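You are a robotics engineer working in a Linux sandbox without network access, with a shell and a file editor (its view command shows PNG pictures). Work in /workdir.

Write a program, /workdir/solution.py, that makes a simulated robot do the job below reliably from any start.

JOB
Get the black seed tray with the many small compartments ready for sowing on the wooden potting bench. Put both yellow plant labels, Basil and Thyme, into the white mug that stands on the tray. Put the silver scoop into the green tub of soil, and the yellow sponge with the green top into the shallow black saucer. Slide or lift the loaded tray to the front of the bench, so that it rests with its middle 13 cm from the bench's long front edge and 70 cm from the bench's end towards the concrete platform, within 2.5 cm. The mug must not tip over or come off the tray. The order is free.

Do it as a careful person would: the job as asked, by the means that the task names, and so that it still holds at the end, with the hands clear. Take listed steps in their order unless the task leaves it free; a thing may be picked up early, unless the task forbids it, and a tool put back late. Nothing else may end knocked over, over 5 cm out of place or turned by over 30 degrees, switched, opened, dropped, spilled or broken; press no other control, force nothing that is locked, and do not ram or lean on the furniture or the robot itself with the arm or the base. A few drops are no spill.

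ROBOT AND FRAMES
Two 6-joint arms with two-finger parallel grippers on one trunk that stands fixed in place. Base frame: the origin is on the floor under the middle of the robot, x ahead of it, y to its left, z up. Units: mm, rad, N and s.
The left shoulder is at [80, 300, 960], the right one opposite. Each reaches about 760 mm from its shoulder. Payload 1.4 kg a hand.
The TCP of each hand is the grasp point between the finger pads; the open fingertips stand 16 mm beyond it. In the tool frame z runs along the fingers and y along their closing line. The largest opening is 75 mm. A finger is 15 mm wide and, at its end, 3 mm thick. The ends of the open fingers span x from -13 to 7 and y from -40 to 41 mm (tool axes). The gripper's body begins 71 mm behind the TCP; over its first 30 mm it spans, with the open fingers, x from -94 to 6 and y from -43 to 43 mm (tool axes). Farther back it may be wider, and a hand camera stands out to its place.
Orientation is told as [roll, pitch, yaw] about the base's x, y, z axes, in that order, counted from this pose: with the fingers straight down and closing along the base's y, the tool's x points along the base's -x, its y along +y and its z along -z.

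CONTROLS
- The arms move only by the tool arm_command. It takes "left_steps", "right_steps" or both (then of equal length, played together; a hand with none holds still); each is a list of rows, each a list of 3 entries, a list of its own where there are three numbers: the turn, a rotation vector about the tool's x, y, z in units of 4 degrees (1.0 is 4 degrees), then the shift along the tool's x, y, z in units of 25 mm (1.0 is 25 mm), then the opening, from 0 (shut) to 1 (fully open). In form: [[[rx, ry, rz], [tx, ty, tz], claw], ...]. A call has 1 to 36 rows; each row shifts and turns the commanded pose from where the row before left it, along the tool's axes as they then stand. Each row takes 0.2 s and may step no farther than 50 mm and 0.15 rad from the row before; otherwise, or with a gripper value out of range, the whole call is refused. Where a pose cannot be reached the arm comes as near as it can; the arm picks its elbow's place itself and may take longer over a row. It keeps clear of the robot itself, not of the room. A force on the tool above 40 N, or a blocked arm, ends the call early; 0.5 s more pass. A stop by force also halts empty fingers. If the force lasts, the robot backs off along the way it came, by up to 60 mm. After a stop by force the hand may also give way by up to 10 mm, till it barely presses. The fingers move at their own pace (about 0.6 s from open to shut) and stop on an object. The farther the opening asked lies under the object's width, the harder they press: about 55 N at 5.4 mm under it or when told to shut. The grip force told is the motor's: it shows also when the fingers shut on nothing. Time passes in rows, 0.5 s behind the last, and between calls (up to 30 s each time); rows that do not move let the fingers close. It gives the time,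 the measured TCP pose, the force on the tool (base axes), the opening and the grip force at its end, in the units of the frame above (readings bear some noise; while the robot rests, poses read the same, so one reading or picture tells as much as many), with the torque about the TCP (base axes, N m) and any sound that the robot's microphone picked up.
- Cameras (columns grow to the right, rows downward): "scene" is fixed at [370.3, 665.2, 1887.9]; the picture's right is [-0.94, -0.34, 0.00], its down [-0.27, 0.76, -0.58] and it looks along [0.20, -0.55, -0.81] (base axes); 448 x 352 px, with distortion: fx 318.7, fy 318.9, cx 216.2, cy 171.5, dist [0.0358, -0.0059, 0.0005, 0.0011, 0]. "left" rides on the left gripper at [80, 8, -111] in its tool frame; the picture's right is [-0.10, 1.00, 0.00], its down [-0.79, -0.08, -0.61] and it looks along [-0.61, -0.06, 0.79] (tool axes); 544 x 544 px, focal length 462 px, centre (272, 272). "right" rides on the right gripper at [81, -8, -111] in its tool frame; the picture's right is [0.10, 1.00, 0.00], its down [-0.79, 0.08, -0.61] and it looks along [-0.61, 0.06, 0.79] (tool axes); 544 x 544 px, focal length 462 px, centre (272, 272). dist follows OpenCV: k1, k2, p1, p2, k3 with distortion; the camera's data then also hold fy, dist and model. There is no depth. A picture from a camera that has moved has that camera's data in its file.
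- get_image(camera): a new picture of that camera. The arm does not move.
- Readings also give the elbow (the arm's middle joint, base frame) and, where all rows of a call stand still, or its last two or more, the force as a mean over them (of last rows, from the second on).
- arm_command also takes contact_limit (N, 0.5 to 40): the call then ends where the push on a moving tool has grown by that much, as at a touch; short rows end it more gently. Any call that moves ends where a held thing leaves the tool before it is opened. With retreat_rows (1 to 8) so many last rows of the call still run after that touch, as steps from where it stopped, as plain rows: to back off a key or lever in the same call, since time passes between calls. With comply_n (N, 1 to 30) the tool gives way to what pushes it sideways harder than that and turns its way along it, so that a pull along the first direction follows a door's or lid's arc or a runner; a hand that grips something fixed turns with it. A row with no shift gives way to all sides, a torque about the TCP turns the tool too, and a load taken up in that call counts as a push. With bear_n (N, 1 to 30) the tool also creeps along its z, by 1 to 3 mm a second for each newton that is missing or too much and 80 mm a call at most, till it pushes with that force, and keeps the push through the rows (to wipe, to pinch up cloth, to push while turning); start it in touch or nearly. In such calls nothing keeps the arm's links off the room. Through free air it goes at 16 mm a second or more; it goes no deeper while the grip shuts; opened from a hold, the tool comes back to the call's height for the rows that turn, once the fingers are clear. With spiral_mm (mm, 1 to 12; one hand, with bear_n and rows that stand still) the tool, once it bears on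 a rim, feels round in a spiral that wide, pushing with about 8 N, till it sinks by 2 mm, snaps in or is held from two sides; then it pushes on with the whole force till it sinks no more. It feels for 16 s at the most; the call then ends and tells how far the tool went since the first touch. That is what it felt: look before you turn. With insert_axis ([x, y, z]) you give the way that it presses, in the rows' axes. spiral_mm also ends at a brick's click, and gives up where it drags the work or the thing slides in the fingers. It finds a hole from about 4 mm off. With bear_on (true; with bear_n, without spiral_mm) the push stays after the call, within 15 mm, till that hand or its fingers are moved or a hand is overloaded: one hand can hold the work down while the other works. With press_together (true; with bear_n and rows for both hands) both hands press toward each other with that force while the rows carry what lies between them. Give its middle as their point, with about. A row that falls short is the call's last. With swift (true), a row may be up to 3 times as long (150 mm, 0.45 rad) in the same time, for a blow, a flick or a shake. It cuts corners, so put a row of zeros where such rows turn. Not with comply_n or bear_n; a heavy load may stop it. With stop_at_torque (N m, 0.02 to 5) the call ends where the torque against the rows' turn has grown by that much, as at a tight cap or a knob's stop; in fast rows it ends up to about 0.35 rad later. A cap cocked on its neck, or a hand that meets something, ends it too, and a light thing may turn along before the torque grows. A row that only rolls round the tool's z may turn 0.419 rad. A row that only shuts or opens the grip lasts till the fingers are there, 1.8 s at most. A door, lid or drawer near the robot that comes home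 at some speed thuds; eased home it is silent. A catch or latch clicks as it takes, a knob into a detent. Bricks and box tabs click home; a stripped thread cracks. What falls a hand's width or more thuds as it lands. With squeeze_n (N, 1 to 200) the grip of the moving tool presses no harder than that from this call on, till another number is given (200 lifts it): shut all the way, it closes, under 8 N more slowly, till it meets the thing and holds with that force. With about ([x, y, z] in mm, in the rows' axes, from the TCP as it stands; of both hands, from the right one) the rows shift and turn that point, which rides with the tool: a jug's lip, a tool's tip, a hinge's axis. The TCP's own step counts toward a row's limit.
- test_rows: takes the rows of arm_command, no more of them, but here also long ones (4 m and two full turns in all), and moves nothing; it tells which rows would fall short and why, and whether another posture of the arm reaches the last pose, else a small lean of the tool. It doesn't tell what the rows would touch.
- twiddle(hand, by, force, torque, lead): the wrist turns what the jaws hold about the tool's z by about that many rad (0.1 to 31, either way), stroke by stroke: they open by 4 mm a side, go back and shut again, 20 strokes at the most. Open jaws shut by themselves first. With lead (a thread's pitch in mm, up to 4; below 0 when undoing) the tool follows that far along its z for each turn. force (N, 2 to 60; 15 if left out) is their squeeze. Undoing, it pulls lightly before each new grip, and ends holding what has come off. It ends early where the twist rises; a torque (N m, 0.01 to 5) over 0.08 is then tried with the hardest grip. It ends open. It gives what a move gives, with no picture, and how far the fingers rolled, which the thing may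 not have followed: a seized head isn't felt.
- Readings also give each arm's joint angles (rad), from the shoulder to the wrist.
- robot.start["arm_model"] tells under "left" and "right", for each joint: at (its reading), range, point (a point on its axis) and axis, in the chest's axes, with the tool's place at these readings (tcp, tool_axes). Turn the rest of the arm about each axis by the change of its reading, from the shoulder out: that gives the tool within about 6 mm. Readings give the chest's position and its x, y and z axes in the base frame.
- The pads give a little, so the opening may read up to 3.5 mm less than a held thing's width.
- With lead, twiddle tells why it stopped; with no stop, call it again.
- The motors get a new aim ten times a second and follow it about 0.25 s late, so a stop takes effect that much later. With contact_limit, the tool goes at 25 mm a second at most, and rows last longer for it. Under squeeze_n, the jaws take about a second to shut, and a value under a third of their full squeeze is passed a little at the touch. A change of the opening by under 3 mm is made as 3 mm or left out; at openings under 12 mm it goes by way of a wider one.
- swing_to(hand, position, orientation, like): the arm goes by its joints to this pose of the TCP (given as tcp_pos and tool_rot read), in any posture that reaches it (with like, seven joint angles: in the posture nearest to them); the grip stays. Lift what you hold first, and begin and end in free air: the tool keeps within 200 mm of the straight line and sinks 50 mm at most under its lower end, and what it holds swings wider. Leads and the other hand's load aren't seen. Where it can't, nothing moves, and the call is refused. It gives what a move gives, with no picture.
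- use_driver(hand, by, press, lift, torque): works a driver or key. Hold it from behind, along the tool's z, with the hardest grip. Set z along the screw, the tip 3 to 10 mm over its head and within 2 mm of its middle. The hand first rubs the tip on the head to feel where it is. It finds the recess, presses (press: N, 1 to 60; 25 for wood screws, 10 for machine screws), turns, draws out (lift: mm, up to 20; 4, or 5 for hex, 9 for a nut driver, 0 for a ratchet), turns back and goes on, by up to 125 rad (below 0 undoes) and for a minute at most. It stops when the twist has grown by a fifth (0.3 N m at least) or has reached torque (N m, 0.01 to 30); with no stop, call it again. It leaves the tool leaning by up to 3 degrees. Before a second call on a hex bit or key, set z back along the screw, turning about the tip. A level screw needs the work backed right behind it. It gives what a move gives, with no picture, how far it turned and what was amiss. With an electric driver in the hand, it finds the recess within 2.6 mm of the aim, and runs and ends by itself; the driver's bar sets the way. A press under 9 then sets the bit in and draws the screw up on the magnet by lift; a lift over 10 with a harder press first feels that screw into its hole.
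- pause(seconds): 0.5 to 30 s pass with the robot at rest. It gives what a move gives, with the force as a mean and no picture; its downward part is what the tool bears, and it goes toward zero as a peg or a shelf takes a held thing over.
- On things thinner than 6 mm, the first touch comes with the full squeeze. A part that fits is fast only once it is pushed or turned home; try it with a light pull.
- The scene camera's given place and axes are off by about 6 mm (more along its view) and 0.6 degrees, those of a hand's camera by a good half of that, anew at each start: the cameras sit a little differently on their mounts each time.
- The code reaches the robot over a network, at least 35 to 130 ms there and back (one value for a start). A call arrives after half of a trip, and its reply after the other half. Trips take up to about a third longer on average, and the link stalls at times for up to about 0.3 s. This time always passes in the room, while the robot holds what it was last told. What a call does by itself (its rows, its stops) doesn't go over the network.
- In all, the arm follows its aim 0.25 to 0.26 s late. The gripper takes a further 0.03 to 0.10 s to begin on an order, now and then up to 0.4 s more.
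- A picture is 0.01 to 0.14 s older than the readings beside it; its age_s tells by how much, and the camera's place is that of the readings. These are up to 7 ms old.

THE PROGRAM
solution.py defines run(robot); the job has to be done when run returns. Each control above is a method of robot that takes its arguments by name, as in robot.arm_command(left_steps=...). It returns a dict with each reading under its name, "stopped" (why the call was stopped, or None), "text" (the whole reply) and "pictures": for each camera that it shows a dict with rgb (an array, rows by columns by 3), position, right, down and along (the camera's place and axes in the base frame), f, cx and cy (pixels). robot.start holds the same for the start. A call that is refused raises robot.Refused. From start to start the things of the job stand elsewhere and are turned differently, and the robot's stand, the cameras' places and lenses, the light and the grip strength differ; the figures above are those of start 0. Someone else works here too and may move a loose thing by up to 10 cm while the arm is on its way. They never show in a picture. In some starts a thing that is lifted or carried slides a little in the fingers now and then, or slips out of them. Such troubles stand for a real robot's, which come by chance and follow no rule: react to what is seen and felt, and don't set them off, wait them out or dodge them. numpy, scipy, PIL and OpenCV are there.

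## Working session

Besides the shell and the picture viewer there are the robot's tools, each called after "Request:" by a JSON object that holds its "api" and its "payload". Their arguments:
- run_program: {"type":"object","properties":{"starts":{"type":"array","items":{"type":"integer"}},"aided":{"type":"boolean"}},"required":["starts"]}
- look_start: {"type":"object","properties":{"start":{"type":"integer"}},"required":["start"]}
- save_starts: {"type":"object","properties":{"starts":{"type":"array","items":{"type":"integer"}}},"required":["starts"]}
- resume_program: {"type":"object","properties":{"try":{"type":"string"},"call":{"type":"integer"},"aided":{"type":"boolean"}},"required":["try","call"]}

Start 0 reads:
time_s: 0.0
left_tcp_pos: [397.8, 299.4, 885.3]
left_tool_rot: [0.005, -0.003, -0.01]
left_contact_force: [-0.1, -0.1, -0.2]
left_wrist_torque: [0.0, 0.0, -0.02]
left_opening: 75.0
left_grip_force: 0.0
left_joint angles: [0.005, 0.466, 0.0, 1.627, 1.045, 1.576, -0.005]
left_elbow: [198.9, 299.0, 1196.0]
right_tcp_pos: [397.6, -302.3, 884.3]
right_tool_rot: [-0.005, -0.002, 0.002]
right_contact_force: [-0.7, -0.5, -0.7]
right_wrist_torque: [-0.02, -0.06, -0.02]
right_opening: 75.0
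right_grip_force: 0.0
right_joint angles: [-0.003, 0.468, 0.0, 1.628, 1.044, 1.576, -0.005]
right_elbow: [199.0, -300.8, 1195.9]
chest position: [0.1, 0.0, 960.0]
chest axes: [[1.0, 0.0, 0.0], [0.0, 1.0, 0.0], [0.0, 0.0, 1.0]]
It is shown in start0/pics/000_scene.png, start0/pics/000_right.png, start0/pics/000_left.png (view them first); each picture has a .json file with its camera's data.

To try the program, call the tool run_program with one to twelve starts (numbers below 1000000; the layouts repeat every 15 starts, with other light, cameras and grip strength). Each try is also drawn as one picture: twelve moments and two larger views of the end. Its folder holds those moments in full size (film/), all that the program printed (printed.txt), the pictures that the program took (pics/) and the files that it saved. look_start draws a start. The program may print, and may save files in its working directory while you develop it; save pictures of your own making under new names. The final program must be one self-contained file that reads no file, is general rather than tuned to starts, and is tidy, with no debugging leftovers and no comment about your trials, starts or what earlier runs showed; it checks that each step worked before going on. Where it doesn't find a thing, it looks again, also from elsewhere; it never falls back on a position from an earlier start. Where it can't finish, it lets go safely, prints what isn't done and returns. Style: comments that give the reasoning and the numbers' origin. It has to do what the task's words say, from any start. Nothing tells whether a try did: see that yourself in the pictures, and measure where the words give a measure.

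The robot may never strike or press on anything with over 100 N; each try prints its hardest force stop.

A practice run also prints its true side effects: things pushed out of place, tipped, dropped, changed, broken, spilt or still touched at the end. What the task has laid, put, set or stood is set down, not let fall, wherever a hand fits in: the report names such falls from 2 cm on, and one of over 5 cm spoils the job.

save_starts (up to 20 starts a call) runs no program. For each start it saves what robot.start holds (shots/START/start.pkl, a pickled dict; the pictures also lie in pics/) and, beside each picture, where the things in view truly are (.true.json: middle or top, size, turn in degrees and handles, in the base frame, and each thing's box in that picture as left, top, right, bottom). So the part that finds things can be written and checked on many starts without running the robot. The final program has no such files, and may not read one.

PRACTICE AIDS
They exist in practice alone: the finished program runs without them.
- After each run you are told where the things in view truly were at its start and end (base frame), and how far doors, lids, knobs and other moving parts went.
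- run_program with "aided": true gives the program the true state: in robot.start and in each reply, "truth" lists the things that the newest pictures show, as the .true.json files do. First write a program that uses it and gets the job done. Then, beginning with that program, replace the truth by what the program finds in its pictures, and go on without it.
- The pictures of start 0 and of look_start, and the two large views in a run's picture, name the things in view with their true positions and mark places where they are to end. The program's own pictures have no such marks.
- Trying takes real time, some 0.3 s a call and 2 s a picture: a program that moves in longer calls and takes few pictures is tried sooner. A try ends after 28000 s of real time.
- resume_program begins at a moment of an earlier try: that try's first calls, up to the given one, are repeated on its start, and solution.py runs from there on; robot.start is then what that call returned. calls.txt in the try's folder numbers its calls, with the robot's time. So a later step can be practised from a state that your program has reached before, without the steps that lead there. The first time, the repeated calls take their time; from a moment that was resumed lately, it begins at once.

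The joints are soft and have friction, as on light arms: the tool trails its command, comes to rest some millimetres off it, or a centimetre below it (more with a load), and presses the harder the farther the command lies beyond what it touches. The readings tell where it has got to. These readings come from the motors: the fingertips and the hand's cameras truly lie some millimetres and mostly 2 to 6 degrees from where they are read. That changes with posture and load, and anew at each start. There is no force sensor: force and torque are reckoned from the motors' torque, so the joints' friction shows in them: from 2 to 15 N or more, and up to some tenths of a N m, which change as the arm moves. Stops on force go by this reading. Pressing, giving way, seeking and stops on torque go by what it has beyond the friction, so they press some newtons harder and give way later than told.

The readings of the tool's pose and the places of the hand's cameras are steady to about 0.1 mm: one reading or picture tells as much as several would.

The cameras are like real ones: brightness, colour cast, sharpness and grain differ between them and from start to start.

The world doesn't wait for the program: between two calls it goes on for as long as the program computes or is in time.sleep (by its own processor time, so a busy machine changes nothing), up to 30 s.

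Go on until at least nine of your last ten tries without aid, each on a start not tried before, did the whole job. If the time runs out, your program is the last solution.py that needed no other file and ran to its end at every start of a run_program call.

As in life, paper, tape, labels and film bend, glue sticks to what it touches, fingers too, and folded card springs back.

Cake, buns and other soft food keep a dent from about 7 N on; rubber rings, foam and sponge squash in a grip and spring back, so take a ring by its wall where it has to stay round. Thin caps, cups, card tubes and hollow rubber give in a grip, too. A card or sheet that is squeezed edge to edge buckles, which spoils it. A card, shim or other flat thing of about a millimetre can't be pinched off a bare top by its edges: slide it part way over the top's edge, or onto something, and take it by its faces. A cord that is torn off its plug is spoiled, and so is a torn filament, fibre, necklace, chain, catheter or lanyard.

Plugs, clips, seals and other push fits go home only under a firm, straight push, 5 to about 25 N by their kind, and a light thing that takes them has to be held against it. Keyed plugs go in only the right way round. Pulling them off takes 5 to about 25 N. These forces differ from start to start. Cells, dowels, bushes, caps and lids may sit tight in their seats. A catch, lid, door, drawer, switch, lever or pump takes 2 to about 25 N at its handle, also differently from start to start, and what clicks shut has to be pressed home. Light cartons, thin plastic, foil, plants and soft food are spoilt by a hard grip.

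```bash
cd /workdir; ls -laR . | head -50; cat start0/pics/*.json; nproc; free -g; python3 -c "import sys, numpy, scipy, cv2, PIL; print(sys.version, numpy.__version__, scipy.__version__, cv2.__version__, PIL.__version__)"
```

```text
.:
total 16
drwxr-xr-x  4 agent agent 4096 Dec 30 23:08 .
drwxr-xr-x 22 root  root  4096 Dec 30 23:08 ..
drwxr-xr-x  2 agent agent 4096 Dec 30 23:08 pics
drwxr-xr-x  3 agent agent 4096 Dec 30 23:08 start0

./pics:
total 8
drwxr-xr-x 2 agent agent 4096 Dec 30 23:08 .
drwxr-xr-x 4 agent agent 4096 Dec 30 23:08 ..

./start0:
total 12
drwxr-xr-x 3 agent agent 4096 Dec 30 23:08 .
drwxr-xr-x 4 agent agent 4096 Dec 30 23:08 ..
drwxr-xr-x 2 agent agent 4096 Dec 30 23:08 pics

./start0/pics:
total 948
drwxr-xr-x 2 agent agent   4096 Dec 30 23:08 .
drwxr-xr-x 3 agent agent   4096 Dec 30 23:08 ..
-rw-r--r-- 1 agent agent    195 Jan  1  1970 000_left.json
-rw-r--r-- 1 agent agent 367261 Jan  1  1970 000_left.png
-rw-r--r-- 1 agent agent    193 Jan  1  1970 000_right.json
-rw-r--r-- 1 agent agent 322190 Jan  1  1970 000_right.png
-rw-r--r-- 1 agent agent    275 Jan  1  1970 000_scene.json
-rw-r--r-- 1 agent agent 255593 Jan  1  1970 000_scene.png
{"position": [317.7, 307.7, 996.2], "right": [0.1073, 0.9942, 0.0057], "down": [0.7835, -0.0881, 0.6151], "along": [0.612, -0.0615, -0.7885], "f": 461.9, "cx": 272.0, "cy": 272.0, "age_s": 0.044}{"position": [316.9, -309.3, 995.5], "right": [-0.1001, 0.995, -0.006], "down": [0.785, 0.0826, 0.614], "along": [0.6113, 0.0568, -0.7894], "f": 461.9, "cx": 272.0, "cy": 272.0, "age_s": 0.039}{"position": [370.3, 665.2, 1887.9], "right": [-0.9422, -0.3351, 0.0], "down": [-0.2718, 0.7644, -0.5847], "along": [0.1959, -0.5509, -0.8113], "f": 318.7, "cx": 216.2, "cy": 171.5, "fy": 318.9, "dist": [0.0358, -0.0059, 0.0005,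 0.0011, 0], "model": "radial", "age_s": 0.029}2
               total        used        free      shared  buff/cache   available
Mem:               3           0           3           0           0           3
Swap:              0           0           0
3.13.15 (main, Aug  5 2026, 12:25:43) [GCC 15.3.0] 2.3.5 1.16.1 4.12.0 12.3.0
```

View /workdir/start0/pics/000_scene.png

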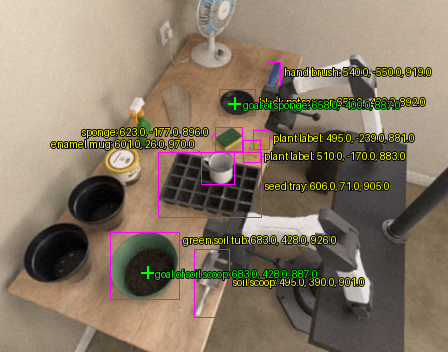

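View /workdir/start0/pics/000_left.png

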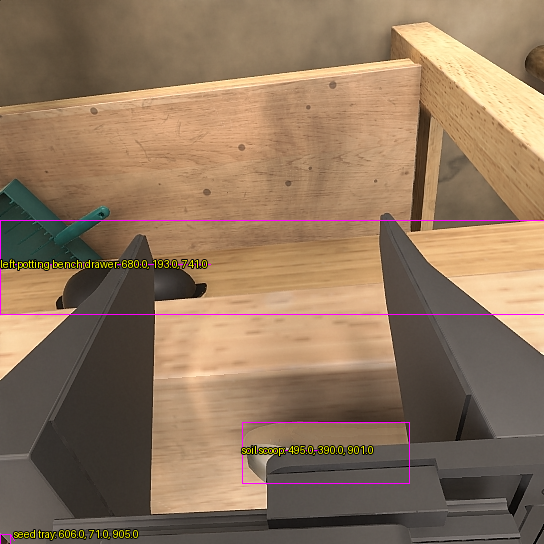

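View /workdir/start0/pics/000_right.png

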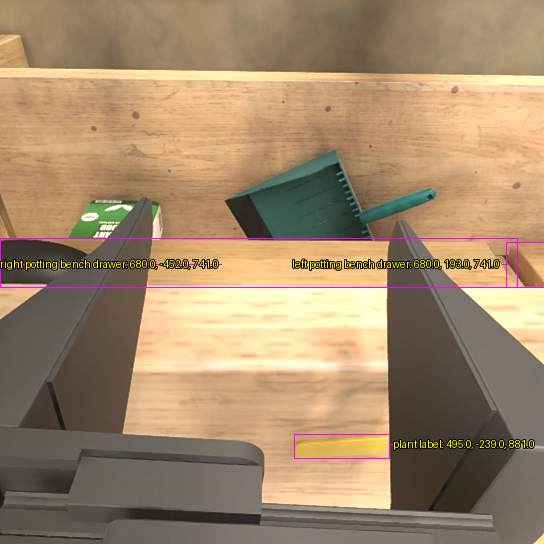

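Request:
{"api": "save_starts", "payload": {"starts": [0,1,2,3,4,5,6,7,8,9,10,11,12,13,14,15,16,17,18,19]}}

```text
shots/0: start.pkl, pics/000_scene.true.json, pics/000_right.true.json, pics/000_left.true.json
shots/1: start.pkl, pics/000_scene.true.json, pics/000_right.true.json, pics/000_left.true.json
shots/2: start.pkl, pics/000_scene.true.json, pics/000_right.true.json, pics/000_left.true.json
shots/3: start.pkl, pics/000_scene.true.json, pics/000_right.true.json, pics/000_left.true.json
shots/4: start.pkl, pics/000_scene.true.json, pics/000_right.true.json, pics/000_left.true.json
shots/5: start.pkl, pics/000_scene.true.json, pics/000_right.true.json, pics/000_left.true.json
shots/6: start.pkl, pics/000_scene.true.json, pics/000_right.true.json, pics/000_left.true.json
shots/7: start.pkl, pics/000_scene.true.json, pics/000_right.true.json, pics/000_left.true.json
shots/8: start.pkl, pics/000_scene.true.json, pics/000_right.true.json, pics/000_left.true.json
shots/9: start.pkl, pics/000_scene.true.json, pics/000_right.true.json, pics/000_left.true.json
shots/10: start.pkl, pics/000_scene.true.json, pics/000_right.true.json, pics/000_left.true.json
shots/11: start.pkl, pics/000_scene.true.json, pics/000_right.true.json, pics/000_left.true.json
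shots/12: start.pkl, pics/000_scene.true.json, pics/000_right.true.json, pics/000_left.true.json
shots/13: start.pkl, pics/000_scene.true.json, pics/000_right.true.json, pics/000_left.true.json
shots/14: start.pkl, pics/000_scene.true.json, pics/000_right.true.json, pics/000_left.true.json
shots/15: start.pkl, pics/000_scene.true.json, pics/000_right.true.json, pics/000_left.true.json
shots/16: start.pkl, pics/000_scene.true.json, pics/000_right.true.json, pics/000_left.true.json
shots/17: start.pkl, pics/000_scene.true.json, pics/000_right.true.json, pics/000_left.true.json
shots/18: start.pkl, pics/000_scene.true.json, pics/000_right.true.json, pics/000_left.true.json
shots/19: start.pkl, pics/000_scene.true.json, pics/000_right.true.json, pics/000_left.true.json
```

Request:
{"api": "look_start", "payload": {"start": 1}}

```text
time_s: 0.0
left_tcp_pos: [398.9, 301.8, 885.8]
left_tool_rot: [0.007, -0.009, -0.004]
left_contact_force: [-0.8, 0.0, 0.9]
left_wrist_torque: [0.02, -0.01, 0.01]
left_opening: 75.0
left_grip_force: 0.1
left_joint angles: [-0.002, 0.464, 0.0, 1.625, 1.044, 1.578, -0.005]
left_elbow: [198.0, 300.1, 1195.9]
right_tcp_pos: [397.0, -297.9, 884.3]
right_tool_rot: [0.007, 0.0, 0.007]
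right_contact_force: [-0.9, 0.7, -0.3]
right_wrist_torque: [-0.04, -0.02, -0.02]
right_opening: 75.0
right_grip_force: 0.1
right_joint angles: [0.003, 0.468, 0.0, 1.628, 1.045, 1.564, -0.003]
right_elbow: [199.2, -299.1, 1195.9]
chest position: [-0.2, 0.0, 960.0]
chest axes: [[1.0, 0.0, 0.0], [0.0, 1.0, 0.0], [0.0, 0.0, 1.0]]
pictures: runs/002_start1/pics/000_scene.png, runs/002_start1/pics/000_right.png, runs/002_start1/pics/000_left.png
```

```bash
cd /workdir; ls shots/0 shots/0/pics; cat shots/0/pics/000_scene.true.json; echo; cat shots/0/pics/000_left.true.json; echo; python3 -c "
import pickle
d=pickle.load(open('shots/0/start.pkl','rb'))
for k,v in d.items():
    if k=='pictures':
        for c,p in v.items():
            print(c,{a:(b if a!='rgb' else (b.shape,b.dtype)) for a,b in p.items()})
    else: print(k,':',v)
"
```

```text
shots/0:
pics
start.pkl

shots/0/pics:
000_left.json
000_left.png
000_left.true.json
000_right.json
000_right.png
000_right.true.json
000_scene.json
000_scene.png
000_scene.true.json
{"time_s": 0.0, "things": [{"name": "plant label", "centre": [510.0, -170.0, 883.0], "size": [62.0, 105.0, 2.0], "yaw": 0.0, "tilt": 2, "foot_top_z": [880.0, 885.0], "box": [243, 140, 260, 162]}, {"name": "enamel mug", "centre": [601.0, 26.0, 970.0], "size": [118.0, 86.0, 80.0], "yaw": 0.0, "tilt": 0, "foot_top_z": [930.0, 1010.0], "handles": [[658.0, 26.0, 981.0]], "box": [201, 152, 234, 184]}, {"name": "plant label", "centre": [495.0, -239.0, 881.0], "size": [62.0, 105.0, 2.0], "yaw": 7.0, "tilt": 0, "foot_top_z": [880.0, 882.0], "box": [253, 130, 269, 149]}, {"name": "soil scoop", "centre": [495.0, 390.0, 901.0], "size": [219.0, 75.0, 41.0], "yaw": 90.0, "tilt": 0, "foot_top_z": [880.0, 921.0], "handles": [[494.0, 455.0, 905.0]], "box": [194, 249, 229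, 317]}, {"name": "green soil tub", "centre": [683.0, 428.0, 926.0], "size": [198.0, 193.0, 92.0], "yaw": -93.0, "tilt": 0, "foot_top_z": [880.0, 972.0], "box": [110, 232, 179, 299]}, {"name": "sponge", "centre": [623.0, -177.0, 896.0], "corners": [[619.0, -123.0, 883.0], [575.0, -201.0, 883.0], [627.0, -231.0, 883.0], [671.0, -153.0, 897.0]], "top_z": 912.0, "box": [215, 127, 242, 151]}, {"name": "black pot saucer", "centre": [658.0, -400.0, 892.0], "size": [158.0, 154.0, 25.0], "yaw": -89.0, "tilt": 0, "foot_top_z": [880.0, 905.0], "box": [219, 89, 255, 115]}, {"name": "seed tray", "centre": [606.0, 71.0, 905.0], "size": [330.0, 220.0, 50.0], "yaw": 6.0, "tilt": 0, "foot_top_z": [880.0, 930.0], "box": [158, 152, 261, 217]}, {"name": "potting bench top", "top": [760.0, -130.0, 880.0], "size": [1488.0, 608.0], "yaw": -90.0}, {"name": "hand brush", "centre": [540.0, -550.0, 919.0], "size": [284.0, 36.0, 78.0], "yaw": -88.0, "tilt": 0, "foot_top_z": [880.0, 958.0], "handles": [[537.0, -466.0, 943.0]], "box": [267, 62, 280, 85]}, {"name": "left potting bench drawer", "centre": [680.0, 193.0, 741.0], "handles": [[482.0, 193.0, 764.0]], "moves": "slides", "axis": [-1.0, 0.0, 0.0], "now": 0.0, "shut_open": [0.0, 385.0]}, {"name": "right potting bench drawer", "centre": [680.0, -452.0, 741.0], "handles": [[482.0, -452.0, 764.0]], "moves": "slides", "axis": [-1.0, 0.0, 0.0], "now": -0.0, "shut_open": [0.0, 385.0]}]}
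{"time_s": 0.0, "things": [{"name": "plant label", "centre": [510.0, -170.0, 883.0], "size": [62.0, 105.0, 2.0], "yaw": 0.0, "tilt": 2, "foot_top_z": [880.0, 885.0]}, {"name": "enamel mug", "centre": [601.0, 26.0, 970.0], "size": [118.0, 86.0, 80.0], "yaw": 0.0, "tilt": 0, "foot_top_z": [930.0, 1010.0], "handles": [[658.0, 26.0, 981.0]]}, {"name": "plant label", "centre": [495.0, -239.0, 881.0], "size": [62.0, 105.0, 2.0], "yaw": 7.0, "tilt": 0, "foot_top_z": [880.0, 882.0]}, {"name": "soil scoop", "centre": [495.0, 390.0, 901.0], "size": [219.0, 75.0, 41.0], "yaw": 90.0, "tilt": 0, "foot_top_z": [880.0, 921.0], "handles": [[494.0, 455.0, 905.0]], "box": [242, 422, 409, 483]}, {"name": "green soil tub", "centre": [683.0, 428.0, 926.0], "size": [198.0, 193.0, 92.0], "yaw": -93.0, "tilt": 0, "foot_top_z": [880.0, 972.0]}, {"name": "sponge", "centre": [623.0, -177.0, 896.0], "corners": [[619.0, -123.0, 883.0], [575.0, -201.0, 883.0], [627.0, -231.0, 883.0], [671.0, -153.0, 897.0]], "top_z": 912.0}, {"name": "black pot saucer", "centre": [658.0, -400.0, 892.0], "size": [158.0, 154.0, 25.0], "yaw": -89.0, "tilt": 0, "foot_top_z": [880.0, 905.0]}, {"name": "seed tray", "centre": [606.0, 71.0, 905.0], "size": [330.0, 220.0, 50.0], "yaw": 6.0, "tilt": 0, "foot_top_z": [880.0, 930.0], "box": [0, 534, 10, 544]}, {"name": "potting bench top", "top": [760.0, -130.0, 880.0], "size": [1488.0, 608.0], "yaw": -90.0}, {"name": "hand brush", "centre": [540.0, -550.0, 919.0], "size": [284.0, 36.0, 78.0], "yaw": -88.0, "tilt": 0, "foot_top_z": [880.0, 958.0], "handles": [[537.0, -466.0, 943.0]]}, {"name": "left potting bench drawer", "centre": [680.0, 193.0, 741.0], "handles": [[482.0, 193.0, 764.0]], "moves": "slides", "axis": [-1.0, 0.0, 0.0], "now": 0.0, "shut_open": [0.0, 385.0], "box":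 [0, 220, 544, 314]}, {"name": "right potting bench drawer", "centre": [680.0, -452.0, 741.0], "handles": [[482.0, -452.0, 764.0]], "moves": "slides", "axis": [-1.0, 0.0, 0.0], "now": -0.0, "shut_open": [0.0, 385.0]}]}
stopped : None
text : time_s: 0.0
left_tcp_pos: [397.8, 299.4, 885.3]
left_tool_rot: [0.005, -0.003, -0.01]
left_contact_force: [-0.1, -0.1, -0.2]
left_wrist_torque: [0.0, 0.0, -0.02]
left_opening: 75.0
left_grip_force: 0.0
left_joint angles: [0.005, 0.466, 0.0, 1.627, 1.045, 1.576, -0.005]
left_elbow: [198.9, 299.0, 1196.0]
right_tcp_pos: [397.6, -302.3, 884.3]
right_tool_rot: [-0.005, -0.002, 0.002]
right_contact_force: [-0.7, -0.5, -0.7]
right_wrist_torque: [-0.02, -0.06, -0.02]
right_opening: 75.0
right_grip_force: 0.0
right_joint angles: [-0.003, 0.468, 0.0, 1.628, 1.044, 1.576, -0.005]
right_elbow: [199.0, -300.8, 1195.9]
chest position: [0.1, 0.0, 960.0]
chest axes: [[1.0, 0.0, 0.0], [0.0, 1.0, 0.0], [0.0, 0.0, 1.0]]
time_s : 0.0
left_tcp_pos : [397.8, 299.4, 885.3]
left_tool_rot : [0.005, -0.003, -0.01]
left_contact_force : [-0.1, -0.1, -0.2]
left_wrist_torque : [0.0, 0.0, -0.02]
left_opening : 75.0
left_grip_force : 0.0
left_joint angles : [0.005, 0.466, 0.0, 1.627, 1.045, 1.576, -0.005]
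left_elbow : [198.9, 299.0, 1196.0]
right_tcp_pos : [397.6, -302.3, 884.3]
right_tool_rot : [-0.005, -0.002, 0.002]
right_contact_force : [-0.7, -0.5, -0.7]
right_wrist_torque : [-0.02, -0.06, -0.02]
right_opening : 75.0
right_grip_force : 0.0
right_joint angles : [-0.003, 0.468, 0.0, 1.628, 1.044, 1.576, -0.005]
right_elbow : [199.0, -300.8, 1195.9]
chest position : [0.1, 0.0, 960.0]
chest axes : [[1.0, 0.0, 0.0], [0.0, 1.0, 0.0], [0.0, 0.0, 1.0]]
scene {'position': array([ 370.3,  665.2, 1887.9]), 'right': array([-0.9422, -0.3351,  0.    ]), 'down': array([-0.2718,  0.7644, -0.5847]), 'along': array([ 0.1959, -0.5509, -0.8113]), 'f': 318.7, 'cx': 216.2, 'cy': 171.5, 'fy': 318.9, 'dist': array([ 0.0358, -0.0059,  0.0005,  0.0011,  0.    ]), 'model': 'radial', 'age_s': 0.029, 'rgb': ((352, 448, 3), dtype('uint8'))}
right {'position': array([ 316.9, -309.3,  995.5]), 'right': array([-0.1001,  0.995 , -0.006 ]), 'down': array([0.785 , 0.0826, 0.614 ]), 'along': array([ 0.6113,  0.0568, -0.7894]), 'f': 461.9, 'cx': 272.0, 'cy': 272.0, 'age_s': 0.039, 'rgb': ((544, 544, 3), dtype('uint8'))}
left {'position': array([317.7, 307.7, 996.2]), 'right': array([0.1073, 0.9942, 0.0057]), 'down': array([ 0.7835, -0.0881,  0.6151]), 'along': array([ 0.612 , -0.0615, -0.7885]), 'f': 461.9, 'cx': 272.0, 'cy': 272.0, 'age_s': 0.044, 'rgb': ((544, 544, 3), dtype('uint8'))}
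arm_model : {'left': {'at': [0.00506, 0.46618, 0.0, 1.62647, 1.04493, 1.57673, -0.00576], 'range': [[-2.58309, 3.01942], [-1.53589, 2.05949], [0.0, 0.0], [0.03491, 3.05433], [-1.53589, 1.53589], [0.03491, 3.10669], [-2.05949, 2.05949]], 'point': [[60.0, 300.0, -40.9], [80.0, 299.9, 0.0], [80.0, 299.9, 0.0], [198.7, 299.3, 235.8], [441.0, 298.0, 165.7], [480.7, 297.8, 91.9], [441.4, 298.3, 56.4]], 'axis': [[0.0, 0.0, -1.0], [0.0051, 1.0, 0.0], [0.0, 0.0, 0.0], [0.0051, 1.0, 0.0], [0.0051, 1.0, 0.0], [1.0, -0.0051, 0.004], [-0.0041, -0.006, 1.0]], 'slides': [False, False, False, False, False, False, False], 'tcp': [397.9, 299.5, -74.8], 'tool_axes': [[-0.9999, 0.0109, -0.004], [0.0109, 0.9999, 0.006], [0.0041, 0.006, -1.0]]}, 'right': {'at': [-0.00384, 0.46722, 0.0, 1.62874, 1.04318, 1.57533, -0.00541], 'range': [[-2.58309, 3.01942], [-1.53589, 2.05949], [0.0, 0.0], [0.03491, 3.05433], [-1.53589, 1.53589], [0.03491, 3.10669], [-2.05949, 2.05949]], 'point': [[60.0, -300.0, -40.9], [80.0, -300.1, 0.0], [80.0, -300.1, 0.0], [198.9, -300.5, 235.7], [441.0, -301.4, 164.8], [480.7, -301.6, 90.9], [441.3, -301.6, 55.5]], 'axis': [[0.0, 0.0, 1.0], [0.0038, 1.0, 0.0], [0.0, 0.0, 0.0], [0.0038, 1.0, 0.0], [0.0038, 1.0, 0.0], [-1.0, 0.0038, -0.0025], [0.0024, -0.0046, -1.0]], 'slides': [False, False, False, False, False, False, False], 'tcp': [397.6, -302.3, -75.6], 'tool_axes': [[-1.0, -0.0017, -0.0024], [-0.0016, 1.0, -0.0046], [0.0024, -0.0046, -1.0]]}}
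```

```bash
cd /workdir; mkdir -p dev; python3 -c "
import cv2,numpy as np
for g in range(4):
    ims=[cv2.resize(cv2.imread(f'shots/{i}/pics/000_scene.png'),None,fx=2,fy=2,interpolation=cv2.INTER_CUBIC) for i in range(g*4,g*4+4)]
    for k,im in enumerate(ims): cv2.putText(im,str(g*4+k),(10,30),0,1,(0,0,255),2)
    cv2.imwrite(f'dev/m{g}.png',np.vstack([np.hstack(ims[:2]),np.hstack(ims[2:])]))
"
```

```text
(no output)
```

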